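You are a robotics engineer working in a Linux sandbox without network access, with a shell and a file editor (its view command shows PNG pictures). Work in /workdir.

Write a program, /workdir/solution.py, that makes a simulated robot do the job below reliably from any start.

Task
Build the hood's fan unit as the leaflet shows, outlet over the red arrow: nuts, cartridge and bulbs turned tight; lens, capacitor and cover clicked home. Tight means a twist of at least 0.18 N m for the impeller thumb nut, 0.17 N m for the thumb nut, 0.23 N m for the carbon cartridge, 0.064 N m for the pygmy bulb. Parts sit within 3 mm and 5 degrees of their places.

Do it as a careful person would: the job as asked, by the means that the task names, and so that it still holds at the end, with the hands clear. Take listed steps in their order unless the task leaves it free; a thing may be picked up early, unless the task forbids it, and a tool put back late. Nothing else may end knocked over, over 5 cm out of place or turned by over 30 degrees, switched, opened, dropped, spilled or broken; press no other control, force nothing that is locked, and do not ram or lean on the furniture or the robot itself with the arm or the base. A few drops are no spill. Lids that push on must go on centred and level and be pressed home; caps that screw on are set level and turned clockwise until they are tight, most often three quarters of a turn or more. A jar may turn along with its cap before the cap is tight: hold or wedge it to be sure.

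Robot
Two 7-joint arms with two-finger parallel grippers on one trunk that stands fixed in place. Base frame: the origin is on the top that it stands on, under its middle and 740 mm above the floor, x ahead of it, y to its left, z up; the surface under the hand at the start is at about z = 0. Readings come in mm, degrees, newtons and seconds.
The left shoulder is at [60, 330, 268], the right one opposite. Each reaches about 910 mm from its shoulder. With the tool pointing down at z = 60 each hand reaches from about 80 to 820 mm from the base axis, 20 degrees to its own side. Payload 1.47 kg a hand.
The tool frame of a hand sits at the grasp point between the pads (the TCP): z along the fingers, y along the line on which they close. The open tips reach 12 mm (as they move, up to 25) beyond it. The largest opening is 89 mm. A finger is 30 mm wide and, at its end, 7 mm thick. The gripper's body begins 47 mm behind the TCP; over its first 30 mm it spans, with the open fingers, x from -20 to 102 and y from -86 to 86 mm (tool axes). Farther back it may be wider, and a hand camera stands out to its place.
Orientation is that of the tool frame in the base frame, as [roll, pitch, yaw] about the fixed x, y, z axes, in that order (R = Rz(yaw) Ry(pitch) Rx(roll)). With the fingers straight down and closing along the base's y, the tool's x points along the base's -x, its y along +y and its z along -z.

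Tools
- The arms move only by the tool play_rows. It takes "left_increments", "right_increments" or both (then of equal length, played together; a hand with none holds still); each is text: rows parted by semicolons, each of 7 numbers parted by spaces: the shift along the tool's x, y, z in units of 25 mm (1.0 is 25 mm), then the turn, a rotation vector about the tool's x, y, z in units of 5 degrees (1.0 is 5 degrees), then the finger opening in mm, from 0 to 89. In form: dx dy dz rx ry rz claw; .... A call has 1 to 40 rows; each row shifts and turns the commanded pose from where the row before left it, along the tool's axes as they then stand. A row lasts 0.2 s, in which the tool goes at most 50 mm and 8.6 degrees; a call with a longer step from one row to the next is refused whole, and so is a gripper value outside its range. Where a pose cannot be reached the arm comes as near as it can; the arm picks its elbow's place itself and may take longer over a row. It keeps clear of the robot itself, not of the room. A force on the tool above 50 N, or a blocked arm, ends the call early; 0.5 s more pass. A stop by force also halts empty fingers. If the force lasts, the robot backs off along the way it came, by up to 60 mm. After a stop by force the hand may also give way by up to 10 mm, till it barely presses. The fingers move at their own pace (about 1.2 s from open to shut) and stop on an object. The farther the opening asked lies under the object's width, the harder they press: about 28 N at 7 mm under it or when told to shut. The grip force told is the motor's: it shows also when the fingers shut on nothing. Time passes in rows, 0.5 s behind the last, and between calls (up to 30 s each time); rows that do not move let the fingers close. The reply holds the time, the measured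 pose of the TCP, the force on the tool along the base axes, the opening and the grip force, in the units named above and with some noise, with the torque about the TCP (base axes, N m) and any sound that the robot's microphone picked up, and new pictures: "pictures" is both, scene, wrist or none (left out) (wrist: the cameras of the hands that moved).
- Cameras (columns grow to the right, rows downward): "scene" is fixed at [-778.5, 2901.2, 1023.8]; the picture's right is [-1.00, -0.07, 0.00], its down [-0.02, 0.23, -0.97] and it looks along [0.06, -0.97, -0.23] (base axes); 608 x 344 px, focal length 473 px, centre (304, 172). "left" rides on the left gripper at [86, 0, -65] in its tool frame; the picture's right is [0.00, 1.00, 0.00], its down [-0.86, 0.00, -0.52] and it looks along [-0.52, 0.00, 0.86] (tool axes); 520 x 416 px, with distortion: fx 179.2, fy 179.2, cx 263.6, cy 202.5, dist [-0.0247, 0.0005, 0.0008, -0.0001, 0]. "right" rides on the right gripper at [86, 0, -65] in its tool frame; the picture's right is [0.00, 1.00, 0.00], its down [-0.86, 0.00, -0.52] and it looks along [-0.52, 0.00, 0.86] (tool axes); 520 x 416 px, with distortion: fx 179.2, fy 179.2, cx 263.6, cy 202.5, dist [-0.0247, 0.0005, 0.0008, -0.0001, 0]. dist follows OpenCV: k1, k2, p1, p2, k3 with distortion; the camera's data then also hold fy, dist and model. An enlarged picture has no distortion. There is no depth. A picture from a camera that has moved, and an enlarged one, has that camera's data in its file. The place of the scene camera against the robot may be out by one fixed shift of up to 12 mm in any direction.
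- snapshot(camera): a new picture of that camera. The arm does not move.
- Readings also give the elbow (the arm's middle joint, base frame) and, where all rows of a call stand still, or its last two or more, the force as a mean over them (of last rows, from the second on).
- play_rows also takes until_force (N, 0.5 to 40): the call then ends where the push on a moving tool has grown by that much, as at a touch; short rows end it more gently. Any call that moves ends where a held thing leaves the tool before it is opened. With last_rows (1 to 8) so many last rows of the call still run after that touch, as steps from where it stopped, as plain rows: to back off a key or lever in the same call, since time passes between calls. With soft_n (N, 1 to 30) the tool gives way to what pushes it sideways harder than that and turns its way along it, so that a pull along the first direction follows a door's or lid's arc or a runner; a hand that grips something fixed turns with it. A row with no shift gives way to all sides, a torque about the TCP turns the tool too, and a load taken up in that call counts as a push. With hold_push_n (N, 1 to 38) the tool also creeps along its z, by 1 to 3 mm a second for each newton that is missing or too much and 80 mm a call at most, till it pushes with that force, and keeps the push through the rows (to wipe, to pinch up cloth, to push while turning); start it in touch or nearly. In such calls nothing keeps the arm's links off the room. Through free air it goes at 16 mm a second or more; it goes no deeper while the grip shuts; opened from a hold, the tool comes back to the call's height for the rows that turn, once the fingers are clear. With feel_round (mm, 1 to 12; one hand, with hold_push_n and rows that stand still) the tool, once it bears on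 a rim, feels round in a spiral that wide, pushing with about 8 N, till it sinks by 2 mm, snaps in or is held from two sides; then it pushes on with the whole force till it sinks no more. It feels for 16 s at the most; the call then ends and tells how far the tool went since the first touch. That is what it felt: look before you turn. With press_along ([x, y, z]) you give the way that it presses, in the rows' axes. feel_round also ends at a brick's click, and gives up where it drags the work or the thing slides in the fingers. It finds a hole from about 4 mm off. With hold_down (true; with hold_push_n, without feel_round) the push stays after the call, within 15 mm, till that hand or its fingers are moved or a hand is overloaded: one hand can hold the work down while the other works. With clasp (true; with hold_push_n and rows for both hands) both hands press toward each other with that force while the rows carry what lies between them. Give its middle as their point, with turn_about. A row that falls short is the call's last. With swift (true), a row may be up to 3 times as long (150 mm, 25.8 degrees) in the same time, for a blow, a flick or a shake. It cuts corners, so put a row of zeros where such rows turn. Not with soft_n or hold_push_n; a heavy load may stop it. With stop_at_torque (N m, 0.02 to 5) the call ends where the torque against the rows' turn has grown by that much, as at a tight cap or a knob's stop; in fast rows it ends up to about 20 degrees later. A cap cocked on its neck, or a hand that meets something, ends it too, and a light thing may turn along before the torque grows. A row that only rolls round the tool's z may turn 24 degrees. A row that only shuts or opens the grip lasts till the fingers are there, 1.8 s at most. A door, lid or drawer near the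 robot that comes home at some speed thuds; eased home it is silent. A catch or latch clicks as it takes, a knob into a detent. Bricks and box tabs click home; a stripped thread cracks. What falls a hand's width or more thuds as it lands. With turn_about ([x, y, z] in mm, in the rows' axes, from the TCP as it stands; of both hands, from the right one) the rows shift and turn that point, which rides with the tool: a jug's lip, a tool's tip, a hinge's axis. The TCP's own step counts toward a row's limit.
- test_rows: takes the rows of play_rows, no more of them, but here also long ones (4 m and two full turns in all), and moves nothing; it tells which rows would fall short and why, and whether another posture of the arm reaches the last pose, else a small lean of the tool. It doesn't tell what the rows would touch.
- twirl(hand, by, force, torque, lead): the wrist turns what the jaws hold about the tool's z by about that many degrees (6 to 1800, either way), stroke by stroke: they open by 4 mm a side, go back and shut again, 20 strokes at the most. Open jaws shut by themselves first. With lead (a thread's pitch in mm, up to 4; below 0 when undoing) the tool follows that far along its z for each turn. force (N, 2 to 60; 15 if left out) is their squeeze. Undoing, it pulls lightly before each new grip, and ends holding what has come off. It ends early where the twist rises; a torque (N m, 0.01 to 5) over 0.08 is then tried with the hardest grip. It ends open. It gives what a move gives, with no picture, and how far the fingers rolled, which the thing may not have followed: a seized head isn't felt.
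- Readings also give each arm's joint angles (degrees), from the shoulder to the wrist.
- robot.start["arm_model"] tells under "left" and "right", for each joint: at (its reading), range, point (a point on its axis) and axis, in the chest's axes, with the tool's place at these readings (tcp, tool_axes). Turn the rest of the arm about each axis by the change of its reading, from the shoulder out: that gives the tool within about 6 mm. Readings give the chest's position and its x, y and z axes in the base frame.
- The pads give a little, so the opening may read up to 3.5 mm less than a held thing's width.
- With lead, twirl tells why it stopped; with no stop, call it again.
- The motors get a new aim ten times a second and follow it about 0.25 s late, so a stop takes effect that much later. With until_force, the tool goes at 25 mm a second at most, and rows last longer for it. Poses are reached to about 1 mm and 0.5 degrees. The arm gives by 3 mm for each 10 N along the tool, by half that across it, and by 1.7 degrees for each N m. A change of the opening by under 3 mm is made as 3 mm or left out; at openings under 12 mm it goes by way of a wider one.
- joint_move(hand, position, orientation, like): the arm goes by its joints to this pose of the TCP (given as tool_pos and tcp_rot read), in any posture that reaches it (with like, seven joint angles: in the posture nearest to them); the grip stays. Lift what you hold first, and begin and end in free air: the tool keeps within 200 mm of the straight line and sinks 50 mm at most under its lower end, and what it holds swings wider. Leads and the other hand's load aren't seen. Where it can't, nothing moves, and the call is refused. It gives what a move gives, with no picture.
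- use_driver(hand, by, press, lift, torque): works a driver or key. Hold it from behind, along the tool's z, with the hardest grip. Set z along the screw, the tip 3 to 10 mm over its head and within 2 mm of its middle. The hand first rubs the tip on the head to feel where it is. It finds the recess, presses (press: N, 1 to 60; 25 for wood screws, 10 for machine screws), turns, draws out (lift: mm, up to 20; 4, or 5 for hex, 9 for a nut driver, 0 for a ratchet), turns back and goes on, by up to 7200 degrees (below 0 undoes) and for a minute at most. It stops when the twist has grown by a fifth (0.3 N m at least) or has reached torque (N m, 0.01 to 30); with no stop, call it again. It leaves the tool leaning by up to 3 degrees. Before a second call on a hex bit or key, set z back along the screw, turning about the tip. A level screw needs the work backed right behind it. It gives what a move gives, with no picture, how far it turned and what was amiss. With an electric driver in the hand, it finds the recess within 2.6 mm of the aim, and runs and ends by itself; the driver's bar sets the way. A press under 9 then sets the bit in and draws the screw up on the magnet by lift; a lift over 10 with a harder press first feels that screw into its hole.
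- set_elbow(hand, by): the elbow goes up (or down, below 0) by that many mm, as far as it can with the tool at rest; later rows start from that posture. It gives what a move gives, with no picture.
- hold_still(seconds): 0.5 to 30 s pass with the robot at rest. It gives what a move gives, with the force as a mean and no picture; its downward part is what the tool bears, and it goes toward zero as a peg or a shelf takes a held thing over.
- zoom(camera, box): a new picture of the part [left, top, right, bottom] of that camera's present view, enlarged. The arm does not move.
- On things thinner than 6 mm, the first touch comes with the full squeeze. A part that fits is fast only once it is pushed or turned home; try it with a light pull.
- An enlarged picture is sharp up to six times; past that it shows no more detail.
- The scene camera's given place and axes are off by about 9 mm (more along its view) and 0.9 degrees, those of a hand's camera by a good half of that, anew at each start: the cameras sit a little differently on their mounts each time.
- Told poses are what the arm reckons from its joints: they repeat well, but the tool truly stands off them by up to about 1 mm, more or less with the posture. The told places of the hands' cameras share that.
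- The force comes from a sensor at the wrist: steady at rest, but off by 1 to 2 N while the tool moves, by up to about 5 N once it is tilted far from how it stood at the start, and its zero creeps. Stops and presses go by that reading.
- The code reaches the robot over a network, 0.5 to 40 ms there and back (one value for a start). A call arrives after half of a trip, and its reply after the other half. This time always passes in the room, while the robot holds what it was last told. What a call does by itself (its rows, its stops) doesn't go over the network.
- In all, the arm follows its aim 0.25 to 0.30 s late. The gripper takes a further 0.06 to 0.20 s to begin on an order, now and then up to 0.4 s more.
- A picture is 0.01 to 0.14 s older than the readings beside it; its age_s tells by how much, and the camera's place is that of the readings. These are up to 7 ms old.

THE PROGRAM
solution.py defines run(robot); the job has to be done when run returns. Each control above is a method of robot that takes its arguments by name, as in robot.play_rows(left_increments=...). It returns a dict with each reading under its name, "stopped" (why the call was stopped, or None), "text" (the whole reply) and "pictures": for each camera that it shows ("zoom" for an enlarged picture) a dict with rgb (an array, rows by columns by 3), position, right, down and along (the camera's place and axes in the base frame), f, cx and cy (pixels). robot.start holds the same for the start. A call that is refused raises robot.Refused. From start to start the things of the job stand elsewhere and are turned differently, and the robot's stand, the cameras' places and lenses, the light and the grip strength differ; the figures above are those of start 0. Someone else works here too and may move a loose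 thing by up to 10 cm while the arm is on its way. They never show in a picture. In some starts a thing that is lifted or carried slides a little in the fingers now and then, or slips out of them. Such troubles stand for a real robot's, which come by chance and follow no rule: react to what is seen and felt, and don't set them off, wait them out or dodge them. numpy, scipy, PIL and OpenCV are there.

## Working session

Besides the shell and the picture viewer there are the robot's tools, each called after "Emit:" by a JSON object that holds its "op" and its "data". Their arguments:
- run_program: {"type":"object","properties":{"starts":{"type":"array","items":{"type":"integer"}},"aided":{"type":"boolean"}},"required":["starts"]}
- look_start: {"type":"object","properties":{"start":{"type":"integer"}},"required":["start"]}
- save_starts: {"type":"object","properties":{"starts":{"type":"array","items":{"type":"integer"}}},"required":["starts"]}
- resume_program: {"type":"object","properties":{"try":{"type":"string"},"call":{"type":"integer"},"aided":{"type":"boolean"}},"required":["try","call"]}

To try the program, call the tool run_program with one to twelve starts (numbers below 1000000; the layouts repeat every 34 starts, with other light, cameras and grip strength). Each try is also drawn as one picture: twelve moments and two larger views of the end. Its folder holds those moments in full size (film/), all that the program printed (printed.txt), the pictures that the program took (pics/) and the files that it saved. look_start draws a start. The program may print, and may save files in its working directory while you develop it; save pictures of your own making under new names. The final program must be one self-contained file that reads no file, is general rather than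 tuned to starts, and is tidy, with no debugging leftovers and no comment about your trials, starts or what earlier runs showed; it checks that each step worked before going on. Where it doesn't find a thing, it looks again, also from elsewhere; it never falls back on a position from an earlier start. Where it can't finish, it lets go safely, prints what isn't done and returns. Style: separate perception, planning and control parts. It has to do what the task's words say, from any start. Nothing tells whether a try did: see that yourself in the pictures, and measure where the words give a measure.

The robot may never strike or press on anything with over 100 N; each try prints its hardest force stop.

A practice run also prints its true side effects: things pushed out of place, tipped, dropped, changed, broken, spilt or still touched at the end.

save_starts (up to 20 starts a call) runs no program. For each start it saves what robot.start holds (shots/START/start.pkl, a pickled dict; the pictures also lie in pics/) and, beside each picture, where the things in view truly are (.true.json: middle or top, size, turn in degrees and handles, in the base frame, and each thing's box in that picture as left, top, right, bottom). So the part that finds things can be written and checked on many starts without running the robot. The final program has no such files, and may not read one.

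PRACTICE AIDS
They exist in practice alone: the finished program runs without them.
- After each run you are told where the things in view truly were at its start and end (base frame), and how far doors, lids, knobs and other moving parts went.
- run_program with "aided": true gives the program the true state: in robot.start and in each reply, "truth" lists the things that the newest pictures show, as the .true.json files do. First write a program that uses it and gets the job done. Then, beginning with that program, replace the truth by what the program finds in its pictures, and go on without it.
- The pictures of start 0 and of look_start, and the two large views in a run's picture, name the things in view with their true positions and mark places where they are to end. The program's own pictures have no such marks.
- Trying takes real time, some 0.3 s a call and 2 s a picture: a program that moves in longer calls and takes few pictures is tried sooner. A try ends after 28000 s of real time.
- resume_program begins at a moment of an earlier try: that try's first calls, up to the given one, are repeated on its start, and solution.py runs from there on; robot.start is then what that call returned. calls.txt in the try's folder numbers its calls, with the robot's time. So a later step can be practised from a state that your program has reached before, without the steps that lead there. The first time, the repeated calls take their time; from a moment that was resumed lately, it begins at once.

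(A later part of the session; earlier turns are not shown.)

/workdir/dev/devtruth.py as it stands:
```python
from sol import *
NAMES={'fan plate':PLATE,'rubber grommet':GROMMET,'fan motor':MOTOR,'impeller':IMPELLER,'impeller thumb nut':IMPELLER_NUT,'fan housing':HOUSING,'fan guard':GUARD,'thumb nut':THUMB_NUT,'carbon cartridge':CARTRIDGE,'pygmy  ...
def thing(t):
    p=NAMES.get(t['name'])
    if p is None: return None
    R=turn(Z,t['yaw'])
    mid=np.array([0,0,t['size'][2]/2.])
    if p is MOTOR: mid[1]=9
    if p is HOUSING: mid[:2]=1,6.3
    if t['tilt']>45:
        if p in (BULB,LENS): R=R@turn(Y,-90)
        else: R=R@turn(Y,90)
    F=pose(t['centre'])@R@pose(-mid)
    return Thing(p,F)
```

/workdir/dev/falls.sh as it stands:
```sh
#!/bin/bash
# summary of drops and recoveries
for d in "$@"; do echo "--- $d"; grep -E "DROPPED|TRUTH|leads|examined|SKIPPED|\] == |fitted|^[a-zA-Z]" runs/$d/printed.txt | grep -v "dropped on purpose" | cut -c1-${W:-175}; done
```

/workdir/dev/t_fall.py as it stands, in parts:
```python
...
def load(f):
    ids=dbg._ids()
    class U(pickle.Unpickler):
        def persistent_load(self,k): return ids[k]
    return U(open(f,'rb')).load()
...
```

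```bash
cd /workdir; timeout 60 dev/falls.sh 040_start189 | cut -c1-220 | head -80
```

```text
--- 040_start189
[89 72] == grommet 1 right 1 0.0 0.01 True
[109 116] fitted grommet 1 True True [-0.4   0.26 -0.73]
[109 116] == grommet 2 right 0 0.156 0.008 True
[132 152] fitted grommet 2 True True [ 0.24  0.44 -0.47]
[132 152] == grommet 3 right 13 6.329 1.4 False
grommet 3: the fingers missed the grommet
[167 207] == grommet 3 left 13 15.578 1.4 False
grommet 3: the fingers missed the grommet
[196 248] leads [(0.92, [91.0, 246.0, 5.0], 0, 28)]
[208 280] examined 3 0.927 [ 91.91 245.77   4.5 ] 0.0 0
[208 280] == grommet 3 right 13 18.674 1.4 False
grommet 3: the fingers missed the grommet
[245 338] leads [(0.89, [91.0, 246.0, 5.0], 0, 29)]
[256 372] examined 3 0.927 [ 92.31 246.2    4.5 ] 0.0 0
[256 372] == grommet 3 left 13 27.821 1.4 False
grommet 3: the fingers missed the grommet
[291 431] leads [(0.91, [90.0, 247.0, 5.0], 0, 28)]
[303 460] examined 3 0.927 [ 91.04 247.18   4.5 ] 0.0 0
grommet 3: there is no way to take the grommet
[324 490] leads [(0.84, [90.0, 247.0, 5.0], 0, 28)]
[336 522] examined 3 0.927 [ 90.86 247.22   4.5 ] 0.0 0
[336 522] == grommet 3 right 13 31.22 1.4 False
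grommet 3: the fingers missed the grommet
[373 580] leads [(0.9, [91.0, 248.0, 5.0], 0, 29)]
[385 610] examined 3 0.927 [ 92.36 247.79   4.5 ] 0.0 0
grommet 3: there is no way to take the grommet
[408 640] leads [(0.9, [91.0, 248.0, 5.0], 0, 29)]
[424 672] examined 3 0.927 [ 92.19 247.86   4.5 ] 0.0 0
grommet 3: there is no way to take the grommet
[447 702] leads [(0.9, [91.0, 248.0, 5.0], 0, 29)]
[459 734] examined 3 0.923 [ 92.3 247.8   4.5] 0.0 0
grommet 3: there is no way to take the grommet
[482 770] leads [(0.91, [91.0, 248.0, 5.0], 0, 30)]
[498 803] examined 3 0.923 [ 92.4  247.76   4.5 ] 0.0 0
grommet 3: there is no way to take the grommet
[521 838] leads [(0.9, [91.0, 248.0, 5.0], 0, 28)]
[533 870] examined 3 0.927 [ 92.32 247.76   4.5 ] 0.0 0
grommet 3: there is no way to take the grommet
[556 898] leads [(0.9, [91.0, 248.0, 5.0], 0, 30)]
[572 929] examined 3 0.927 [ 92.34 247.69   4.5 ] 0.0 0
grommet 3: there is no way to take the grommet
Giving up: the grommet 3 couldn't be fitted
Not done: grommet 3, motor, impeller, impeller nut, housing, guard, thumb nut 1, thumb nut 2, cartridge, bulb 1, bulb 2, cover, capacitor, lens
```

```bash
cd /workdir; cat src/b_parts.py
```

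```text
# =============================================================================
# Models: the hand, the parts, and where the leaflet puts them
# =============================================================================

FULL_OPENING = 89.0
FINGER_HALF_WIDTH = 15.0
CAMERA = pose((86, 0, -65), np.array([[0, 1, 0], [-0.856, 0, -0.517], [-0.517, 0, 0.856]]).T)


def finger_reach(opening):
    """How far the fingertips stand beyond the TCP."""
    return np.sqrt(55.0 ** 2 - (opening / 2 - 9) ** 2) - 29.5


@lru_cache(maxsize=None)
def hand_shape(opening):
    """The gripper and its camera in the tool frame."""
    def slab(half_width, profile):
        return Hull([(x, y, z) for x in (-half_width, half_width) for y, z in profile])

    def box(x, y, z):
        return Hull(list(itertools.product(x, y, z)))

    pad, tip = opening / 2, finger_reach(opening)
    knuckle, rise = 56 + 0.35 * opening, -36 - 0.36 * max(opening, 15)
    finger = [(pad, tip), (pad + 7, tip), (pad + 15, tip - 18), (pad + 15, tip - 43), (pad, tip - 43)]
    linkage = [(pad + 2, tip - 41), (pad + 16, tip - 41), (knuckle, rise), (knuckle, rise - 14), (52, -88), (10, -52)]
    solids = [slab(half_width, [(side * y, z) for y, z in profile])
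              for side in (-1, 1) for half_width, profile in ((FINGER_HALF_WIDTH, finger), (13, linkage))]
    solids.append(Hull([(a * x, b * 52, z) for a in (-1, 1) for b in (-1, 1) for x, z in ((23, -47), (38, -157))]))
    solids.append(Hull([(*polar(46, a), z) for a in range(0, 360, 45) for z in (-157, -215)]))
    solids.append(box((-57, -25), (-18, 18), (-122, -82)))
    camera = [box((74, 111), (-14, 14), (-99, -61)), box((30, 100), (-8, 8), (-132, -94))]
    return Shape(solids + camera), Shape(solids)


@dataclass(eq=False)
class Grasp:
    frame: np.ndarray   # the tool in the part's frame
    width: float        # of the part between the pads
    opening: float      # of the fingers on the way there
    cost: float = 0.0


def pinch(frame, width, low, pitch=0.0, x=0.0, play=16.0, cost=0.0):
    """Two grasps, with the camera either way, that close along the y axis of `frame`.

    The hand comes down that frame's z axis, leaning by `pitch` toward its x axis. The fingertips
    end with their middle at `x` and their lowest corner at the height `low`.
    """
    tips = shift(x, 0, low + FINGER_HALF_WIDTH * abs(np.sin(np.radians(pitch))))
    tool = frame @ tips @ turn(Y, pitch) @ shift(z=finger_reach(width)) @ turn(Y, 180)
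    return [Grasp(tool @ turn(Z, flip), width, min(width + play, FULL_OPENING), cost) for flip in (0, 180)]


def squat_grasps(width, low):
    """Grasps on an upright round part: from straight above or, at a cost, leaning."""
    return [grasp for pitch, x in ((0, 0), (15, -6), (30, -7), (45, -8))
            for grasp in pinch(pose(), width, low, pitch, x, cost=pitch / 5)]


def edge_grasps(width, low):
    """Grasps on an upright round part that stands close to something: with little play, by the fingers' edges."""
    return [grasp for pitch, x in ((0, 0), (0, 10), (20, 7)) for grasp in pinch(pose(), width, low, pitch, x, 6.5, x / 5)]


def righting_grasps(width, low, pitches, cost=0.0):
    """Grasps on a round part that serve both where it stands and where it lies."""
    return [grasp for pitch in pitches for grasp in pinch(
        pose(), width, low, pitch, FINGER_HALF_WIDTH * np.cos(np.radians(pitch)) - width / 2 + 2, play=20, cost=cost)]


def slender_grasps(width, low):
    return pinch(pose(), width, low + 7) + righting_grasps(width, low, (30, 45, 60, 90), 1.0)


def upended(height, grasps):
    """The same grasps for a part of this height that stands on its head."""
    return [replace(grasp, frame=shift(z=height) @ turn(X, 180) @ grasp.frame) for grasp in grasps]


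def cramped_grasps(width, low, places, cost=0.0):
    """Grasps with hardly any play on a lying round part, at these places (height on its axis, pitch)."""
    return [grasp for z, pitch in places
            for grasp in pinch(shift(z=z) @ turn(Y, 90), width, low, pitch, play=6.5, cost=cost + abs(pitch) / 15)]


def pressing(top):
    """The fingertips, a little apart, on the middle of a part's top."""
    leaning = [grasp for pitch, x in ((15, -13), (30, -12), (45, -10), (60, -7))
               for grasp in pinch(pose(), 11, top, pitch, x, play=0, cost=3 + pitch / 6)]
    return pinch(pose(), 11, top, play=0)[:1] + leaning


def spins(count):
    return [turn(Z, 360 * i / count) for i in range(count)]


@dataclass(eq=False)
class Part:
    name: str
    shape: Shape
    colours: dict = field(default_factory=dict)                # its main colour, and the solids that show others
    symmetry: list = field(default_factory=lambda: spins(1))   # poses that leave the part as it is
    grasps: list = field(default_factory=list)
    rests: list = field(default_factory=lambda: [pose()])      # how it can stand or lie on the table
    last_resorts: list = field(default_factory=list)           # grasps for where there is no room for the others
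    turnovers: list = field(default_factory=list)              # grasps for where it has fallen the wrong way up
    turned_to: float = 90.0                                    # the tilt at which it is let go from those
    tilts: tuple = (25, 50, 90)                                # at which it may lie after a fall
    squeeze: float = 9.0                                       # how far under its width the fingers aim
    ends_alike: bool = False                                   # whether its outline leaves open which end is up

    def tilted(self, angle):
        """Its pose on the table, tilted about its y axis."""
        frame = turn(Y, angle) @ pose(-self.shape.middle)
        return shift(z=-apply(frame, self.shape.surface)[:, 2].min()) @ frame

    @cached_property
    def spills(self):
        """How it may lie after a fall: at rest, leaning on something, on its side or on its head."""
        return self.rests + [self.tilted(angle) for angle in self.tilts]


@dataclass(eq=False)
class Thing:
    """A part at a place in the base frame."""
    part: Part
    frame: np.ndarray

    @property
    def middle(self):
        return apply(self.frame, self.part.shape.middle)

    def surface(self):
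        return apply(self.frame, self.part.shape.surface)

    def hides(self, points, eye, margin):
        back = inverse(self.frame)
        return self.part.shape.hides(apply(back, points), apply(back, eye), margin)


def lying(radius, length):
    return shift(-length / 2, 0, radius) @ turn(Y, 90)


ROUND = spins(24)
PLATE_TOP = 12.0
FAN = np.array([-45.0, 28.0])
STUDS = [FAN + polar(36, angle) for angle in (90, 210, 330)]
RODS = [FAN + (side * 89, 0) for side in (-1, 1)]
LAMP, TERMINAL, CLIP = np.array([112.0, 28.0]), np.array([-90.0, -90.0]), np.array([30.0, -90.0])
SOCKETS = [LAMP + (0, side * 35) for side in (-1, 1)]
ARROW = [(-117, 102.5, PLATE_TOP), (-87, 102.5, PLATE_TOP), (-102, 121, PLATE_TOP)]

PLATE = Part("plate", Shape(
    [Block((300, 250), 4, PLATE_TOP, rims="t"), Block((41, 121), PLATE_TOP, 20, LAMP, rims="tv"),
     Block((45, 29), PLATE_TOP, 23.3, TERMINAL, rims="tv"), Round(16.7, PLATE_TOP, 26, CLIP, bore=13),
     Hull([*ARROW, *(ARROW - 6 * Z)]),
     *[Round(3, PLATE_TOP, 32, at, rims="b") for at in STUDS],
     *[Round(2.9, PLATE_TOP, 120, at, rims="b") for at in RODS],
     *[Round(12.4, 20, 40, at, bore=7.5) for at in SOCKETS]],
    [*[circle(*(TERMINAL + (x, y)), 24.5, 2.85) for x in (-13, 0, 13) for y in (-7, 7)],
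     *outline(ARROW)]),
    {"pale": None, "dark": 3, "red": 4},
    grasps=[grasp for y in (-40, 40) for grasp in pinch(shift(*(LAMP + (0, y))) @ turn(Z, 90), 41, 13.5)])

GROMMET = Part("grommet", Shape([Round(8.9, 0, 9, bore=3.5)]), {"orange": None}, ROUND, squat_grasps(17.8, 1.8),
               last_resorts=edge_grasps(17.8, 1.8), turnovers=righting_grasps(17.8, 1.0, (90, 70)), turned_to=35,
               squeeze=7.5)

MOTOR = Part("motor", Shape(
    [Round(26.1, 0, 36.6, rims="b"), Round(9, 36.6, 39.4), Round(3, 39.4, 60, rims="b"),
     *[Round(8.75, 0, 2.8, polar(36, angle), bore=3.58, rims="tT") for angle in (90, 210, 330)]],
    [circle(0, 0, 8.4, 26.2), circle(0, 0, 28.6, 26.2)]),
    {"pale": None}, spins(3),
    [grasp for angle in range(0, 60, 15) for pitch in (0, -17, 17, -32, 32)
     for grasp in pinch(turn(Z, angle), 52.2, 13.5, pitch, cost=abs(pitch) / 8)])

IMPELLER = Part("impeller", Shape(
    [Round(55, 33.5, 36, bore=43.8), Round(54, 0, 3.5, rims="b"), Round(53, 3.5, 33.5, bore=45, rims=""),
     Round(10.55, 3.5, 8.35, bore=3.5)]),
    {"grey": None}, ROUND,
    [grasp for pitch in (0, -17, 17, -32, 32)
     for grasp in pinch(shift(y=48.2), 13.6, 12, pitch, play=14, cost=abs(pitch) / 8)])

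IMPELLER_NUT = Part("impeller nut", Shape([Round(7.8, 0, 16.2, rims="b"), Round(12.7, 16.2, 27.1)]),
                    {"red": None}, ROUND, squat_grasps(25.2, 13) + righting_grasps(25.2, 6, (45, 60), 14.0),
                    last_resorts=edge_grasps(25.2, 13), turnovers=upended(27.1, righting_grasps(25.2, 1.8, (35, 55, 90))),
                    tilts=(25, 50, 73, 90, 180))

VOLUTE = Scroll((-180, 122), (80.9, 66.85), 4, 90)
HOUSING = Part("housing", Shape(
    [VOLUTE, Block((4, 89.5), 0, 90, (-78.9, 44.75), rims="tb"), Block((4, 38.5), 0, 90, (-34.2, 70.25)),
     Block((48.7, 28.1), 87, 90, (-56.55, 75.45), rims="t"),
     *[Round(8.65, 0, 90, (side * 89, 0), bore=3.6) for side in (-1, 1)]]),
    {"dark": None},
    grasps=[grasp for pitch in (0, -20, 20) for wall, low, cost in (
        (shift(-78.9, 38) @ turn(Z, 90), 62, 0), (turn(Z, -237) @ shift(y=VOLUTE.radius(-150) - 2.7), 73, 4),
        (turn(Z, -197) @ shift(y=VOLUTE.radius(-110) - 2.7), 75, 4))
        for grasp in pinch(wall, 4.5, low, pitch, play=11, cost=cost + abs(pitch) / 8)])

GUARD = Part("guard", Shape(
    [Round(81.8, 0, 4.1, rims="t"), Round(11.9, 0, 21, rims="t"),
     *[Round(10.9, 0, 4.1, (side * 89, 0), bore=4.05, rims="tT") for side in (-1, 1)]], [circle(0, 0, 4.1, 51.8)]),
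    {"dark": None}, spins(2),
    [grasp for angle in range(0, 180, 15) for pitch, x in ((0, 0), (-25, 7), (25, -7))
     for grasp in pinch(turn(Z, angle), 23.8, 6.5, pitch, x, cost=abs(pitch) / 6)[:1]])

THUMB_NUT = Part("thumb nut", Shape([Round(12.5, 5.3, 16.8, bore=3.2), Round(7.5, 0, 5.3, rims="")]),
                 {"yellow": None}, ROUND, squat_grasps(25, 2.8) + righting_grasps(25, 1.2, (50, 65), 14.0),
                 last_resorts=edge_grasps(25, 2.8), turnovers=upended(16.8, righting_grasps(25, 1.8, (35, 55, 90))),
                 tilts=(25, 50, 90, 180))

CARTRIDGE = Part("cartridge", Shape(
    [Round(60.1, 0, 22.1), Block((55.7, 12.1), 22.1, 39.5, rims="tv")], [circle(0, 0, 22.1, 55.7)]),
    {"dark": None, "blue": 1}, spins(2),
    [pinch(pose(), 12.1, 24.5, pitch, cost=abs(pitch) / 4)[0] for pitch in (0, -20, 20)])


BULB = Part("bulb", Shape(
    [Round(6.8, 4, 21.7, rims=""), Round(3, 0, 4, top=6.8, rims=""), Round(7.5, 21.7, 29.6, top=13, rims="b"),
     Round(13, 29.6, 47, rims=""), Round(13, 47, 54.2, top=10.3, rims="t"), Round(10.3, 54.2, 57, top=3, rims="")]),
    {"pale": None}, ROUND, slender_grasps(26, 23), [lying(13, 57)],
    cramped_grasps(26, -5.5, [(39, 0), (30, -20), (48, 20), (30, -40), (48, 40), (55, 0)])
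    + cramped_grasps(13.6, -3.8, [(5, 0), (-3, 0), (5, -20), (-5, -20), (-3, -40), (18, 40)], cost=2.0)
    + pinch(shift(z=28.5) @ turn(Y, 90) @ turn(Z, 90), 57, -5.5, play=9, cost=4.0))

NESTS = [shift(x, 0, 4) for x in (-28, 28)]   # where bulbs stand in their holder
HOLDER = Part("bulb holder", Shape([Block((100, 40), 0, 20)], [circle(nest[0, 3], 0, 20, 7.85) for nest in NESTS]),
              {"beige": None}, spins(2))

CAPACITOR = Part("capacitor", Shape([Round(12.4, 0, 51)]), {"blue": None}, ROUND, slender_grasps(24.8, 20),
                 [pose(), lying(12.4, 51)],
                 cramped_grasps(24.8, -5.5, [(z, pitch) for z in (15, 36) for pitch in (0, -20, 20, -40, 40)]),
                 ends_alike=True)

COVER = Part("cover", Shape([Block((53.9, 37.9), 0, 21.9)]), {"yellow": None}, spins(2),
             [grasp for angle, width in ((0, 37.9), (90, 53.9)) for pitch, x in ((0, 0), (15, 0), (30, 0), (45, 3), (60, 0))
              for grasp in pinch(turn(Z, angle), width, 3, pitch, x, play=16 - pitch / 10, cost=pitch / 15)])


def lens_grasps():
    """Across its width from the closed side, or across its height by a corner."""
    grasps = [grasp for x in (0, 20, 40) for grasp in pinch(turn(Z, 90), 50, 48, 0, x, cost=x / 15)]
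    flanks = [shift(z=38) @ turn(Y, side * 90) @ turn(Z, 90) for side in (-1, 1)]
    for flank in flanks:
        grasps += pinch(flank, 76, 0, cost=1.0)
    for pitch in (30, 45, 60):
        grasps += pinch(turn(Z, 90), 50, 39, pitch, 44, cost=3.0)
        for flank in flanks:
            grasps += pinch(flank, 76, -6, pitch, 47, cost=1.0)
    return grasps


LENS = Part("lens", Shape([Block((50, 130), 0, 76)], clear=True), {"pale": None}, spins(2), lens_grasps(),
            [pose(), shift(-38, 0, 25) @ turn(Y, 90), shift(0, 38, 65) @ turn(X, 90)], ends_alike=True)

BOARD = [(-210, -96, 3), (210, -96, 3), (210, 70, 265), (-210, 70, 265)]
LEAFLET = Part("leaflet", Shape([Hull([*BOARD, *(BOARD + 10 * Y)])], outline(BOARD)), {"pale": None})
BURNER = Part("burner crown", Shape([Round(30, 0, 14)]), {"yellow": None}, ROUND)   # not to be taken for the cover


@dataclass(frozen=True)
class Thread:
    twist: float   # N m that make it tight
    pitch: float
    pace: float    # degrees a row while it runs free
    snug: float    # N m at which it no longer does
    step: float    # degrees at a time from there on


@dataclass(eq=False)
class Seat:
    """Where a part belongs on the plate."""
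    name: str
    part: Part
    frame: np.ndarray      # in the plate's frame
    entry: float           # how far above it the part first meets its guide
    gap: float = 2.6       # how far above it the part may be let go, to sink or be turned or pressed home
    thread: Thread = None
    push: float = 0.0      # the force that presses it home
    clicks: bool = False


NUT = partial(Thread, pitch=1.0, pace=23.5, snug=0.11, step=5.0)
SNAP = {"gap": 5.0, "push": 30.0, "clicks": True}

STEPS = [
    *[Seat(f"grommet {i + 1}", GROMMET, shift(*at, PLATE_TOP), 20, 13.5, push=8.0) for i, at in enumerate(STUDS)],
    Seat("motor", MOTOR, shift(*FAN, 21), 11),
    Seat("impeller", IMPELLER, shift(*FAN, 60.3), 21, 9.0),
    Seat("impeller nut", IMPELLER_NUT, shift(*FAN, 68.6), 13, 7.8, NUT(0.18)),
    Seat("housing", HOUSING, shift(*FAN, PLATE_TOP), 108),
    Seat("guard", GUARD, shift(*FAN, 102), 18),
    *[Seat(f"thumb nut {i + 1}", THUMB_NUT, shift(*at, 106), 14, 7.8, NUT(0.17)) for i, at in enumerate(RODS)],
    Seat("cartridge", CARTRIDGE, shift(*FAN, 106.8), 17.2, 4.5, Thread(0.23, 3.0, 4.0, 0.13, 1.5)),
    *[Seat(f"bulb {i + 1}", BULB, shift(*at, 22.5), 17.5, 7.8, Thread(0.064, 2.8, 8.0, 0.07, 3.0))
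      for i, at in enumerate(SOCKETS)],
    Seat("cover", COVER, shift(*TERMINAL, PLATE_TOP), 13, **SNAP),
    Seat("capacitor", CAPACITOR, shift(*CLIP, PLATE_TOP), 14, **SNAP),
    Seat("lens", LENS, shift(*LAMP, PLATE_TOP), 66, **SNAP),
]

# What stands on the table at the start. Each group is sought in what those before it leave unexplained.
STOCK = [{LEAFLET: 1, HOUSING: 1, GUARD: 1, CARTRIDGE: 1, IMPELLER: 1},
         {MOTOR: 1, LENS: 1, HOLDER: 1, BURNER: 1, COVER: 1, CAPACITOR: 1},
         {BULB: 2, IMPELLER_NUT: 1, THUMB_NUT: 2, GROMMET: 3}]
```

```bash
cd /workdir; cat src/e_planning.py
```

```text
# =============================================================================
# Planning: grasps, regrasps and routes
# =============================================================================

HANDS = ("left", "right")
LINK_RADIUS = 55.0
SAFE_HEIGHT = 290.0      # of the TCP, over everything
SURVEY_HEIGHT = 450.0    # of the camera
SURVEYS = [(340, {"right": (-640, -400, -160), "left": (800, 560, 320, 80)}),   # the camera's x, and its y at each stop
           (440, {"right": (-520, -280, -40), "left": (680, 440, 200)})]
SLACK = 9.0              # by how much the fingers open to go round a screwed part
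REGRASP_COST = 9.0
EASY_COST = 8.0
CRAMPED_COST = 22.0
SETBACK_COST = 12.0
HANDOVER_COST = 3.0
BLIND_COST = 5.0
SIDE = {"left": 1, "right": -1}
COLUMN = Part("arm base", Shape([Round(64, 0, 16), Round(58, 16, 320)]))
MAST = Part("camera mast", Shape([Round(50, 0, 72), Block((155, 56), 72, 114, (-40, 0)), Round(26, 114, 700, (-50, 0))]))


def downward(yaw, lean=0.0):
    """The tool pointing down with its camera toward `yaw`, leaning back from it by `lean`."""
    return turn(Z, yaw) @ turn(Y, -lean) @ turn(X, 180)


@lru_cache(maxsize=None)
def hand_outline(opening):
    """The hand's corners, and points on its surface about a centimetre apart."""
    shape = hand_shape(opening)[0]
    return np.concatenate([solid.corners for solid in shape.solids]), thinned(shape.surface, 10)


def thinned(points, step):
    return points[np.unique(np.round(points / step), axis=0, return_index=True)[1]]


class Room:
    """What stands on the table, as points, for questions of clearance."""

    def __init__(self, points):
        self.points, self.tree = points, cKDTree(points)

    def hand_gap(self, tool, opening):
        """The least distance from the hand to anything that rises above its lowest corner."""
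        shape = hand_shape(opening)[0]
        lowest = apply(tool, hand_outline(opening)[0])[:, 2].min()
        if lowest < 1.0:
            return 0.0
        local = apply(inverse(tool), self.points[self.points[:, 2] > lowest - 1.0])
        local = local[(local > shape.low - 15).all(1) & (local < shape.high + 15).all(1)]
        return min(shape.distance(local).min(), 15.0) if len(local) else 15.0

    def gap(self, points, most):
        return min(self.tree.query(points, distance_upper_bound=most)[0].min(), points[:, 2].min(), most)

    def hides(self, point, eye):
        return self.gap(np.linspace(point, eye, 25)[4:], 5) < 5

    def free_spots(self):
        """The roomiest places on the right, in the middle and on the left."""
        grid = np.stack(np.meshgrid(np.arange(150, 500, 20.0), np.arange(-500, 700, 20.0)), -1).reshape(-1, 2)
        score = np.minimum(cKDTree(self.points[:, :2]).query(grid)[0], 130) - 0.05 * np.abs(grid[:, 0] - 380)
        return [grid[np.argmax(np.where((grid[:, 1] >= low) & (grid[:, 1] < high), score, -99))]
                for low, high in ((-500, -200), (-200, 0), (0, 250), (250, 600))]


@dataclass
class Hold:
    """One way to hold a part at one place."""
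    hand: str
    grasp: Grasp
    frame: np.ndarray   # the part, spun to where the grasp suits
    cost: float

    @property
    def tool(self):
        return self.frame @ self.grasp.frame


@dataclass
class Sweep:
    """A hand over a screwed part, and the rolls about its own z between which it is free."""
    hand: str
    tool: np.ndarray
    first: float
    last: float
    cost: float

    def roll(self, tool):
        return heading((inverse(self.tool) @ tool)[:2, 0])


def parking(hand):
    """Where a hand waits, with the bulge of its shoulder turned away from the work."""
    return shift(-410, SIDE[hand] * 600, 340) @ downward(SIDE[hand] * 150)


def viewpoint(hand, x, y, z=SURVEY_HEIGHT):
    """The tool's pose that has the camera at this place, looking down and a little toward the middle."""
    tool = downward(SIDE[hand] * 90, 12)
    return shift(*(np.array([x, y, z]) - apply(tool, CAMERA[:3, 3]))) @ tool


class Planner:
    def __init__(self, kinematics):
        self.kinematics = kinematics
        self.fixtures = [Thing(MAST, pose()), *(Thing(COLUMN, shift(*arm.shoulder[:2])) for arm in kinematics.values())]
        self.bases = cKDTree([arm.shoulder[:2] for arm in kinematics.values()])
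        self.setbacks = []   # hands and poses at which something went wrong
        self.idle = {}       # the arm that waits while each hand works
        for hand, other in zip(HANDS, HANDS[::-1]):
            arm = kinematics[other]
            self.idle[hand] = cKDTree(np.concatenate(arm.links(arm.postures([parking(other)])[0][0])))

    def nearest_base(self, place):
        return self.bases.data[self.bases.query(place)[1]]

    def self_gap(self, hand, joints, tool):
        """How far the forearm and the hand keep from the rest of the robot."""
        upper, fore = self.kinematics[hand].links(joints)
        corners, skin = hand_outline(FULL_OPENING)
        gripper = apply(tool, np.r_[corners, skin[::4]])
        bases = self.bases.query(gripper[:, :2])[0] - np.interp(gripper[:, 2], (80, 170), (79, 67))
        return min(self.idle[hand].query(fore)[0].min() - 2 * LINK_RADIUS, bases.min(),
                   *(tree.query(gripper)[0].min() - LINK_RADIUS for tree in (self.idle[hand], cKDTree(upper))))

    def spare_room(self, hand, joints, tool, room):
        """How far the arm keeps from the room and from the robot itself."""
        fore = self.kinematics[hand].links(joints)[1]
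        return min(room.gap(fore[3:], LINK_RADIUS + 30) - LINK_RADIUS + 8, self.self_gap(hand, joints, tool), 30)

    def posture_costs(self, hand, tools, room, rise=0.0):
        """What it costs the arm to stand at each pose, and `rise` above it."""
        arm = self.kinematics[hand]
        costs = np.full(len(tools), np.inf)
        near = np.flatnonzero([np.linalg.norm(apply(t, [0, 0, -247]) - arm.shoulder) < 725 for t in tools])
        if len(near):
            tools = np.asarray(tools)[near]
            joints, cost = arm.postures(tools)
            if rise:
                cost = np.maximum(cost, arm.postures(shift(z=rise) @ tools)[1])
            for i in np.flatnonzero(np.isfinite(cost)):
                spare = self.spare_room(hand, joints[i], tools[i], room)
                costs[near[i]] = cost[i] + (8 * (1 - spare / 30) ** 2 if spare > 6 else np.inf)
        return costs

    @staticmethod
    def crowding(room, tool, opening):
        gap = room.hand_gap(tool, opening)
        if gap > 1.5:
            gap = min(gap, room.hand_gap(shift(z=25) @ tool, opening))
        return 12 * (1 - gap / 15) ** 3 if gap > 1.5 else np.inf

    def holds(self, grasps, symmetry, frame, room, rise=40.0, in_view=None):
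        """The best hold for each hand and grasp on a part at this place, if possible with a point in view."""
        best = {}
        for grasp in grasps:
            tools = frame @ np.array(symmetry) @ grasp.frame
            spins = np.flatnonzero((np.abs(tools[:, 2, 1]) < 0.55) & (tools[:, 2, 2] < -0.3))
            awkward = np.array([self.crowding(room, tool, grasp.opening) + 15 * abs(tool[2, 1]) for tool in tools[spins]])
            spins, awkward = spins[awkward < np.inf], awkward[awkward < np.inf]
            if in_view is not None:
                awkward += [BLIND_COST * room.hides(in_view, apply(tool, CAMERA[:3, 3]) + rise * Z) for tool in tools[spins]]
            for hand in HANDS if len(spins) else ():
                costs = (grasp.cost + awkward + self.posture_costs(hand, tools[spins], room, rise)
                         + [SETBACK_COST * self.setbacks_near(hand, tool) for tool in tools[spins]])
                if costs.min() < np.inf:
                    best[hand, grasp] = Hold(hand, grasp, frame @ symmetry[spins[costs.argmin()]], costs.min())
        return best

    def setbacks_near(self, hand, tool):
        return sum(hand == other and math.dist(tool[:3, 3], failed[:3, 3]) < 25
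                   and np.linalg.norm(rotation_vector(inverse(failed) @ tool)) < 25 for other, failed in self.setbacks)

    def stopovers(self, part, grasps, rests, room):
        """The holds at each of the places where a part could be set down on its way."""
        found = []
        for spot, rest in itertools.product(room.free_spots(), rests):
            round_part = part.symmetry is ROUND and rest[2, 2] > 0.99
            for yaw in range(0, 1 if round_part else 360, 45):
                frame = shift(*spot) @ turn(Z, yaw) @ rest
                if room.gap(apply(frame, part.shape.surface[::5]) + 12 * Z, 12) >= 11.5:
                    found.append(self.holds(grasps, part.symmetry, frame, room))
        return found

    def resting_place(self, part, hold, room):
        """A pose in which a part can be set down without a change of hold: a roomy one, or else where it was."""
        key = hold.hand, hold.grasp
        options = [holds[key] for holds in self.stopovers(part, [hold.grasp], part.rests, room) if key in holds]
        return min(options, key=lambda option: option.cost, default=hold).frame

    def transfer(self, thing, goal, rise, room):
        """The next pick and place toward the goal: two holds, and whether the second is at the goal."""
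        def cheapest(holds):
            return min([(hold.cost + onward[key][0], i, key) for i, (key, hold) in enumerate(holds.items())
                        if key in onward], default=(np.inf, 0, None))

        part = thing.part
        picks = self.holds(part.grasps, part.symmetry, thing.frame, room, in_view=thing.middle)
        if not any(hold.cost < EASY_COST for hold in picks.values()):
            picks |= self.holds(part.last_resorts, part.symmetry, thing.frame, room, in_view=thing.middle)
        goals = self.holds(part.grasps, part.symmetry, goal, room, rise)
        onward = {key: (hold.cost, hold) for key, hold in goals.items()}
        if picks and goals and cheapest(picks)[0] > REGRASP_COST + EASY_COST:
            best = [hold.grasp for holds in (picks, goals) for hold in sorted(holds.values(), key=lambda hold: hold.cost)[:6]]
            stopovers = self.stopovers(part, dict.fromkeys(best + part.grasps * (len(part.rests) > 2)), part.rests, room)
            for _ in range(3):
                for holds in stopovers:
                    rest = cheapest(holds)[0] + REGRASP_COST
                    for key, hold in holds.items():
                        if rest + hold.cost < onward.get(key, (np.inf,))[0]:
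                            onward[key] = rest + hold.cost, hold
        key = cheapest(picks)[2]
        return key and (picks[key], onward[key][1], onward[key][1] is goals.get(key))

    def turnover(self, thing, room):
        """A pick and place, given like a transfer, after which a part that is the wrong way up settles another way."""
        part = thing.part
        picks = self.holds(part.turnovers, part.symmetry, thing.frame, room, in_view=thing.middle)
        for lift in (0, 3, 6) if picks else ():
            stopovers = self.stopovers(part, part.turnovers, [shift(z=lift) @ part.tilted(part.turned_to)], room)
            options = [(picks[key], hold, False) for holds in stopovers for key, hold in holds.items() if key in picks]
            if options:
                return min(options, key=lambda option: option[0].cost + option[1].cost)
        return None

    def is_cramped(self, plate):
        """Whether the arms' bases leave no fair way to fit one of the parts, with the plate at this pose."""
        things = [Thing(PLATE, plate), *self.fixtures]
        for seat in STEPS:
            part, goal = seat.part, plate @ seat.frame
            if self.bases.query(goal[:2, 3])[0] < 200:
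                room = Room(np.concatenate([thing.surface() for thing in things]))
                needs = [(part.grasps, part.symmetry), *[(pressing(part.shape.high[2]), ROUND)] * seat.clicks]
                for grasps, symmetry in needs:
                    if not any(hold.cost < CRAMPED_COST for hold in self.holds(grasps, symmetry, goal, room).values()):
                        return True
            things.append(Thing(part, goal))
        return False

    def plate_shift(self, plate, room):
        """A short slide of the plate that gives all its seats room: the hold on it and the slide; or None."""
        def distance(slide):
            return self.bases.query([(slide @ plate.frame @ seat.frame)[:2, 3] for seat in STEPS])[0].min()

        slides = [shift(*polar(length, angle)) for length in (42, 34, 26) for angle in range(0, 360, 15)]
        slides = [slide for slide in slides if room.tree.query(apply(slide, plate.surface()))[0].min() > 8]
        whole = Room(np.r_[room.points, plate.surface()[plate.surface()[:, 2] > 45]])
        holds = self.holds(PLATE.grasps, PLATE.symmetry, plate.frame, whole)
        for slide in sorted(slides, key=distance, reverse=True)[:4]:
            after = self.holds(PLATE.grasps, PLATE.symmetry, slide @ plate.frame, room)
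            options = [(holds[key].cost + after[key].cost, holds[key]) for key in holds if key in after]
            if options and not self.is_cramped(slide @ plate.frame):
                return min(options, key=lambda option: option[0])[1], slide
        return None

    def wrist_centred(self, hand, tool):
        """The pose rolled about its own z until the wrist is in the middle of its range."""
        arm = self.kinematics[hand]
        tools = [tool @ turn(Z, roll) for roll in range(0, 360, 30)]
        joints, costs = arm.postures(tools)
        best = np.argmin(costs + np.abs(joints[:, 6]) / 100)
        return tools[best] @ turn(Z, -joints[best, 6] * np.sign(arm.axes[6] @ arm.tool[:3, 2]))

    def sweep(self, hand, tool, opening, room, rise):
        """The widest swing that a hand can make about the tool's z, or None."""
        middle, rolls = self.wrist_centred(hand, tool), np.arange(-150.0, 151.0, 10.0)
        tools = [middle @ turn(Z, roll) for roll in rolls]
        costs = self.posture_costs(hand, tools, room, rise)
        clear = [cost < 2 * EASY_COST and room.hand_gap(tool, opening) > 2.5 for tool, cost in zip(tools, costs)]
        runs = [[i for i, _ in run] for free, run in itertools.groupby(enumerate(clear), lambda pair: pair[1]) if free]
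        run = max(runs, key=len, default=[])
        return Sweep(hand, middle, rolls[run[0]], rolls[run[-1]], np.mean(costs[run]) + 60 / len(run)) if len(run) > 4 else None

    def calibration_sweep(self, hand, plate, room):
        """Where a hand can best turn about itself over the plate."""
        options = []
        for x, y in itertools.product((-110, 0, 110), (-90, 0, 90)):
            sweep = self.sweep(hand, pose(apply(plate.frame, [x, y, 155])) @ downward(0), FULL_OPENING, room, 100)
            if sweep:
                options.append((sweep.cost + np.hypot(x, y) / 100 + max(240 + sweep.first - sweep.last, 0) / 10, sweep))
        return min(options, key=lambda option: option[0], default=(0, None))[1]

    def lookouts(self, target, eyes, room):
        """For each place of the camera that is in reach: the cost, hand and pose that best show `target`."""
        found = []
        for eye in eyes:
            tools = [shift(*(eye - apply(downward(yaw), CAMERA[:3, 3]))) @ downward(yaw) for yaw in range(0, 360, 30)]
            slants = [(lambda p: p[:2] / p[2])(apply(inverse(tool @ CAMERA), target)) for tool in tools]
            tools = [tool for tool, (x, y) in zip(tools, slants)
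                     if abs(x) < 0.5 and -0.75 < y < 0.2 and room.hand_gap(tool, FULL_OPENING) >= 15]
            options = [(cost + BLIND_COST * room.hides(target, eye), hand, tool) for hand in HANDS if tools
                       for cost, tool in zip(self.posture_costs(hand, tools, room), tools) if cost < np.inf]
            found += sorted(options, key=lambda option: option[0])[:1]
        return sorted(found, key=lambda option: option[0])

    def clear_above(self, hand, tool):
        """A pose over `tool` that is high enough to pass everything, drawn away from the other arm as needed."""
        arm = self.kinematics[hand]
        middle = np.array([400, SIDE[hand] * 200])
        for share in np.arange(0, 1.01, 0.1):
            aside = share * (middle - tool[:2, 3])
            above = [shift(*aside, z) @ tool for z in np.arange(max(SAFE_HEIGHT - tool[2, 3], 0), -1, -30)[:4]]
            joints, costs = arm.postures(above)
            best = np.argmax(costs < costs.min() + 3)
            if costs[best] < EASY_COST and self.self_gap(hand, joints[best], above[best]) > 45:
                return above[best]
        return shift(*middle, SAFE_HEIGHT) @ downward(heading(tool[:2, 1]) + 90)

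    def route(self, hand, start, joints, end, body, clearance, room):
        """Tool poses from `start` to `end`, as low as `body` (points in the tool frame) can pass; or None."""
        arm = self.kinematics[hand]
        ends = np.array([start[:2, 3], end[:2, 3]]) - arm.shoulder[:2]
        if np.linalg.norm(rotation_vector(inverse(start) @ end)) + math.dist(*ends) < 5:
            return [end]
        if angle_between(*ends) > 115:
            return None
        steps = np.linspace(joints, arm.postures([end])[0][0], 16)
        headings = np.unwrap([heading(arm.joint_points(q)[1][:2, 1]) for q in steps], period=360)
        swept = headings[-1] - headings[0]
        yaw = swept + wrap(heading(end[:2, 1]) - heading(start[:2, 1]) - swept)
        lean = rotation_vector(inverse(turn(Z, yaw) @ start) @ end)

        shares = np.linspace(0, 1, int(max(math.dist(*ends) / 15, abs(yaw) / 6, np.linalg.norm(lean) / 6)) + 2)
        track = ends[0] + shares[:, None] * (ends[1] - ends[0])
        first, last = np.minimum(np.linalg.norm(ends, axis=1), 330)
        least = np.interp(shares, (0, 0.25, 0.75, 1), (first, max(first, last), max(first, last), last))
        track = arm.shoulder[:2] + unit(track) * np.maximum(np.linalg.norm(track, axis=1), least)[:, None]
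        level = [shift(*at) @ turn(Z, s * yaw) @ pose(rotation=start[:3, :3]) @ twist(np.r_[0, 0, 0, s * lean])
                 for at, s in zip(track, shares)]
        lowest = clearance - min(apply(tool, body)[:, 2].min() for tool in level)
        for height in max(min(start[2, 3], end[2, 3]), lowest) + np.arange(0, 280, 20):
            path = [shift(z=height) @ tool for tool in level]
            if (all(room.gap(apply(tool, body), 16) >= (16 if 0.1 < s < 0.9 else 8) for tool, s in zip(path, shares))
                    and self.forearm_passes(arm, path[::4], room)):
                return path + [end]
        return None

    @staticmethod
    def forearm_passes(arm, tools, room):
        joints, costs = arm.postures(tools)
        return all(room.gap(arm.links(q)[1][3:], LINK_RADIUS) >= LINK_RADIUS for q in joints[np.isfinite(costs)])
```

```bash
cd /workdir; sed -n 1,400p runs/040_start189/printed.txt | cut -c1-200 | sed -n 1,130p
```

```text
[39 29] plate sighted [(np.float64(0.46), array([329., 112.,  62.])), (np.float64(0.05), array([631., 289.,  62.]))]
[62 47] mount [ 1.34 -3.06  2.66] [ 0.13 -0.24 -0.43] 0.936 [327.41 114.4    0.  ] -87.733
[62 47] mount [ 1.21 -3.07  2.61] [ 0.13 -0.2  -0.4 ] 0.93 [327.36 114.37   0.  ] -87.733
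[65 54] no glide True
[89 72] mount [ 1.93 -1.23  4.94] [-0.13  0.18  0.48] 0.882 [328.94 114.59  -0.  ] -87.671
[89 72] mount [ 1.89 -1.24  4.95] [-0.13  0.19  0.48] 0.877 [328.96 114.59  -0.  ] -87.671
[89 72] sighted [('leaflet', 0.51, 664.0, 71.0), ('housing', 0.87, 541.0, 419.0), ('guard', 0.67, 270.0, -176.0), ('guard', 0.4, 270.0, -176.0), ('guard', 0.4, 270.0, -176.0), ('guard', 0.39, 270.0, -
[89 72] sighted [('motor', 0.6, 243.0, 344.0), ('motor', 0.33, 251.0, 350.0), ('lens', 0.87, 520.0, -291.0), ('lens', 0.86, 520.0, -291.0), ('bulb holder', 0.9, 520.0, 180.0), ('bulb holder', 0.22, 70
[89 72] sighted [('bulb', 0.68, 310.0, 447.0), ('bulb', 0.62, 524.0, 86.0), ('bulb', 0.44, 327.0, 436.0), ('bulb', 0.42, 544.0, 87.0), ('bulb', 0.34, 525.0, 80.0), ('bulb', 0.33, 320.0, 433.0), ('bulb
[89 72] #### SAVED before grommet 1 real 223 cpu 26 mem 364
[89 72] == grommet 1 right 1 0.0 0.01 True
[92 95] confirm grommet [1.14 0.17] 1.0 85 0.007
[94 99] confirm grommet [-0.43 -0.03] 0.976 85 0.037
[96 102] gripped [0.62 0.2  0.2 ] 15.5 17.8 14.6 [-0.2  0.2  0. ]
[97 102] confirm grommet [-0.41  0.34] 0.723 47 0.097
[101 108] in hand [-0.48  0.12 -0.15] [-0.36 -0.72 -0.01] 0.571 49
[101 108] in hand [-0.39  0.07  0.15] [-0.38 -2.23 -0.09] 0.521 48
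[102 108] plate [-0.35 -0.35  0.64] [-0.    0.   -0.01] 0.932 991
[104 111] pushed 3 [ 0.76 -0.84 14.71] [ 0.1  0.4 -0.4]
[105 113] pushed 8 [ 0.26 -0.34 -0.49] [ 1.2 -1.5  3.9]
[109 116] on guide 0 [-0.4   0.26 -0.73] 1.0 41
[109 116] fitted grommet 1 True True [-0.4   0.26 -0.73]
[109 116] #### SAVED before grommet 2 real 288 cpu 30 mem 364
[109 116] == grommet 2 right 0 0.156 0.008 True
[112 124] confirm grommet [2.2  0.17] 0.988 85 0.0
[116 130] confirm grommet [ 0.03 -0.23] 0.964 84 0.015
[118 132] gripped [ 0.14 -0.04  0.7 ] 15.3 17.8 13.5 [-0.1  0.3  0.4]
[119 132] confirm grommet [1.02 0.23] 0.733 45 0.075
[123 139] in hand [-0.36  0.1   0.08] [-0.17  0.24 -0.01] 0.63 46
[123 139] in hand [-0.36  0.18  0.1 ] [-0.27  0.12 -0.21] 0.63 46
[124 139] plate [ 0.35  0.39 -0.22] [ 0.   -0.    0.01] 0.931 1184
[126 142] pushed 3 [ 0.13  0.51 19.29] [-0.1  0.3  0.6]
[127 148] STOPPED stopped in row 3 (right hand): it sank and bears again, or is held from two sides; the commanded pose is now the measured one
[128 149] pushed 8 [-0.27 -1.19 -0.91] [-1.  -1.6  4. ]
[132 152] on guide 0 [ 0.24  0.44 -0.47] 0.951 41
[132 152] fitted grommet 2 True True [ 0.24  0.44 -0.47]
[132 152] #### SAVED before grommet 3 real 363 cpu 35 mem 364
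[132 152] == grommet 3 right 13 6.329 1.4 False
[135 167] confirm grommet [1.99 0.13] 0.976 85 0.022
[138 171] confirm grommet [0.07 1.1 ] 0.906 85 0.082
[141 175] gripped [-0.02  0.24  0.61] 12.5 17.8 4.5 [-0.7  0.1  3.4]
grommet 3: the fingers missed the grommet
[146 179] REFUSED joint_move was refused: it found no way there; nothing moved
[148 186] no glide True
[167 207] confirm motor [0.51 0.64] 0.937 890 0.075
[167 207] confirm grommet [-1.53 -0.35] 0.995 218 0.025
[167 207] sighted []
[167 207] sighted []
[167 207] sighted []
[167 207] == grommet 3 left 13 15.578 1.4 False
[170 221] confirm grommet [-0.14 -0.1 ] 0.988 85 0.0
[172 224] confirm grommet [-0.17  1.29] 0.941 85 0.075
[175 229] gripped [ 0.72 -0.4   1.01] 12.0 17.8 6.4 [0.1 1.4 3.8]
grommet 3: the fingers missed the grommet
[196 248] leads [(0.92, [91.0, 246.0, 5.0], 0, 28)]
[197 262] no glide True
[197 262] REFUSED joint_move was refused: it found no way there; nothing moved
[208 280] examined 3 0.927 [ 91.91 245.77   4.5 ] 0.0 0
[208 280] confirm motor [ 0.13 -0.09] 0.94 714 0.041
[208 280] confirm grommet [-1.26 -0.04] 1.0 219 0.002
[208 280] sighted []
[208 280] sighted []
[208 280] sighted []
[208 280] == grommet 3 right 13 18.674 1.4 False
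[209 280] test_rows (row 7: the arm would meet the other arm; short by 3.0 mm and 8.0 degrees; another posture of the arm reaches the last pose)
[209 280] no glide False
[215 298] confirm grommet [1.59 0.48] 0.894 85 0.022
[217 302] confirm grommet [0.02 0.06] 0.929 85 0.082
[219 305] gripped [-0.34  0.12  0.61] 10.8 17.8 0.8 [-0.8  1.1  2.6]
grommet 3: the fingers missed the grommet
[224 310] REFUSED joint_move was refused: it found no way there; nothing moved
[226 317] no glide True
[245 338] leads [(0.89, [91.0, 246.0, 5.0], 0, 29)]
[246 350] no glide True
[256 372] examined 3 0.927 [ 92.31 246.2    4.5 ] 0.0 0
[256 372] confirm motor [-0.31 -0.02] 0.94 714 0.056
[256 372] confirm grommet [-1.31  0.01] 0.991 219 0.017
[256 372] sighted []
[256 372] sighted []
[256 372] sighted []
[256 372] == grommet 3 left 13 27.821 1.4 False
[258 384] REFUSED joint_move was refused: it found no way there; nothing moved
[260 391] no glide True
[264 400] confirm grommet [-0.07 -0.05] 1.0 85 0.052
[266 404] confirm grommet [-0.05  0.88] 0.965 85 0.082
[270 408] gripped [ 0.15 -0.05  0.51] 10.4 17.8 1.2 [0.  0.3 3.2]
grommet 3: the fingers missed the grommet
[291 431] leads [(0.91, [90.0, 247.0, 5.0], 0, 28)]
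[292 442] no glide True
[292 442] REFUSED joint_move was refused: it found no way there; nothing moved
[303 460] examined 3 0.927 [ 91.04 247.18   4.5 ] 0.0 0
[303 460] confirm motor [0.06 0.03] 0.937 710 0.053
[303 460] confirm grommet [-1.31 -0.02] 1.0 219 0.01
[303 460] sighted []
[303 460] sighted []
[303 460] sighted []
grommet 3: there is no way to take the grommet
[309 469] REFUSED joint_move was refused: it found no way there; nothing moved
[311 476] no glide True
[324 490] leads [(0.84, [90.0, 247.0, 5.0], 0, 28)]
[325 503] no glide True
[325 503] REFUSED joint_move was refused: it found no way there; nothing moved
[336 522] examined 3 0.927 [ 90.86 247.22   4.5 ] 0.0 0
[336 522] confirm motor [ 0.47 -0.03] 0.919 1089 0.084
[336 522] confirm grommet [-0.76 -0.24] 0.991 218 0.057
[336 522] sighted []
[336 522] sighted []
[336 522] sighted []
[336 522] == grommet 3 right 13 31.22 1.4 False
[337 522] test_rows (row 7: the arm would meet the other arm; short by 3.0 mm and 8.0 degrees; another posture of the arm reaches the last pose)
[337 522] no glide False
[343 541] confirm grommet [1.22 0.5 ] 0.929 85 0.015
[345 545] confirm grommet [0.09 0.25] 0.918 85 0.075
[347 548] gripped [0.12 0.16 1.01] 9.9 17.8 0.1 [-0.6  0.9  2.5]
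grommet 3: the fingers missed the grommet
[352 552] REFUSED joint_move was refused: it found no way there; nothing moved
[354 559] no glide True
[373 580] leads [(0.9, [91.0, 248.0, 5.0], 0, 29)]
[374 592] no glide True
[374 592] REFUSED joint_move was refused: it found no way there; nothing moved
[385 610] examined 3 0.927 [ 92.36 247.79   4.5 ] 0.0 0
[385 610] confirm motor [-0.56  0.07] 0.939 717 0.06
[385 610] confirm grommet [-1.45 -0.  ] 0.991 219 0.03
[385 610] sighted []
[385 610] sighted []
[385 610] sighted []
grommet 3: there is no way to take the grommet
[387 618] REFUSED joint_move was refused: it found no way there; nothing moved
[389 625] no glide True
[408 640] leads [(0.9, [91.0, 248.0, 5.0], 0, 29)]
```

```bash
cd /workdir; grep -m3 "sighted \[" runs/040_start189/printed.txt | cut -c1-1200 | tail -1; ls shots | head -80 | tr '\n' ' '; python - <<'E'
import json,glob
for s in (19,53):
  for f in glob.glob(f'shots/{s}/pics/*scene*.true.json'):
    d=json.load(open(f))
    for t in (d if isinstance(d,list) else d.get('things',d)):
        if 'grom' in str(t): print(s,str(t)[:200])
E
cat dev/t_plan.py | head -60; cat dev/off.py
```

```text
[89 72] sighted [('motor', 0.6, 243.0, 344.0), ('motor', 0.33, 251.0, 350.0), ('lens', 0.87, 520.0, -291.0), ('lens', 0.86, 520.0, -291.0), ('bulb holder', 0.9, 520.0, 180.0), ('bulb holder', 0.22, 702.0, 260.0), ('burner crown', 0.67, 254.0, -489.0), ('burner crown', 0.28, 525.0, 16.0), ('cover', 0.75, 522.0, 16.0), ('cover', 0.39, 254.0, -489.0), ('cover', 0.37, 255.0, -488.0), ('cover', 0.34, 255.0, -488.0), ('cover', 0.32, 256.0, -491.0), ('capacitor', 0.79, 505.0, -48.0), ('capacitor', 0.69, 505.0, -48.0), ('capacitor', 0.23, 496.0, -96.0)]
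0 1 10 11 12 13 14 15 16 17 18 19 2 20 21 22 23 24 25 26 27 28 29 3 30 31 32 33 4 5 6 7 8 9 19 {'name': 'rubber grommet', 'centre': [96.0, 178.0, 5.0], 'size': [18.0, 17.0, 9.0], 'yaw': 99.0, 'tilt': 0, 'foot_top_z': [0.0, 9.0], 'box': [258, 250, 265, 257]}
19 {'name': 'rubber grommet', 'centre': [164.0, 155.0, 5.0], 'size': [18.0, 17.0, 9.0], 'yaw': -27.0, 'tilt': 0, 'foot_top_z': [0.0, 9.0], 'box': [272, 228, 278, 235]}
19 {'name': 'rubber grommet', 'centre': [92.0, 245.0, 5.0], 'size': [18.0, 17.0, 9.0], 'yaw': -78.0, 'tilt': 0, 'foot_top_z': [0.0, 9.0], 'box': [235, 247, 242, 254]}
import time,pickle,sys,sol
from devtruth import *
np.set_printoptions(precision=0,suppress=True,linewidth=180)
PARTS={p.name:p for p in vars(sol).values() if isinstance(p,Part)}
def world(s):
    st=pickle.load(open(f'../shots/{s}/start.pkl','rb'))
    P=Planner({h:Kinematics(st['arm_model'][h],pose(st['chest position'])) for h in HANDS})
    W=World(P.fixtures); W.table,pf,L,W.clutter=pickle.load(open('/tmp/world%d.pkl'%s,'rb')); W.plate=Thing(PLATE,pf); W.loose=[Thing(PARTS[n],f) for n,f in L]
    return P,W
if __name__=='__main__':
  for s in map(int,sys.argv[1:]):
    P,W=world(s); t0=time.time(); line=[]
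    for h in HANDS:
        sw=P.calibration_sweep(h,W.plate,World.room(W,*W.loose))
        if not sw or sw.last-sw.first<230: line.append('CAL %s %s'%(h,sw and (sw.first,sw.last)))
    for seat in STEPS:
        goal=W.plate.frame@seat.frame; out=[]
        th=min([t for t in W.loose if t.part is seat.part],key=lambda t:np.linalg.norm(t.middle-goal[:3,3])); worst=0
        for k in range(5):
            r=P.transfer(th,goal,seat.entry+15,W.room(th))
            if not r: out.append('NONE at %s'%th.middle); worst=99; break
            a,b,fin=r; out.append('%s%d %.0f,%.0f'%(a.hand[0],(seat.part.grasps+seat.part.last_resorts).index(a.grasp),a.cost,b.cost)); worst=max(worst,a.cost,b.cost)
            if fin: break
            th.frame=b.frame
        if seat.thread:
            g=seat.part.grasps[0]; sws=[P.sweep(h,goal@g.frame,g.width+SLACK,W.room(th),40) for h in HANDS]
            wd=max([x.last-x.first for x in sws if x],default=0)
            if wd<(100 if seat.part is BULB else 220): out.append('SWEEP %d'%wd); worst=99
        if seat.clicks or seat.part is GROMMET:
            c=min([h.cost for h in P.holds(pressing(seat.part.shape.high[2]),ROUND,goal,W.room(th)).values()],default=99)
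            if c>11: out.append('PRESS %.0f'%c); worst=99
        if worst>11 or len(out)>1: line.append('%s: %s'%(seat.name,' > '.join(out)))
        W.loose.remove(th); W.mounted[seat]=seat.frame
    print(s,'%.0fs'%(time.time()-t0),' | '.join(line),flush=True)
"""offline helpers: load pictures of a run with the saved state"""
import dbg,sol,json,glob,os,re
from dbg import *
dbg.SAVE[0]=False
def state(run,call=None):
    calls=sorted(int(re.findall(r'(\d+).pkl',f)[0]) for f in glob.glob('/workdir/runs/%s/state_*.pkl'%run))
    c=max(x for x in calls if call is None or x<=call)
    return dbg.restore(None,run,c)
def pic(run,n,job,hand):
    b='/workdir/runs/%s/pics/%03d_zoom'%(run,n)
    d=json.load(open(b+'.json')); d['rgb']=cv2.imread(b+'.png')[...,::-1].copy()
    return Picture(d,job.pilot.arms[hand].eye,list(job.planner.fixtures))
def nums(run): return sorted(int(os.path.basename(f).split('_')[0]) for f in glob.glob('/workdir/runs/%s/pics/*_zoom.json'%run))
def near(run,point,dist):
    out=[]
    for n in nums(run):
        d=json.load(open('/workdir/runs/%s/pics/%03d_zoom.json'%(run,n)))
        v=np.array(point)-d['position']
        if np.linalg.norm(v)<dist:
            l=np.array([d['right'],d['down'],d['along']])@v
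            u=l[:2]/l[2]*d['f']+[d['cx'],d['cy']]
            if l[2]>0 and 100<u[0]<420 and 80<u[1]<340: out.append(n)
    return out
```

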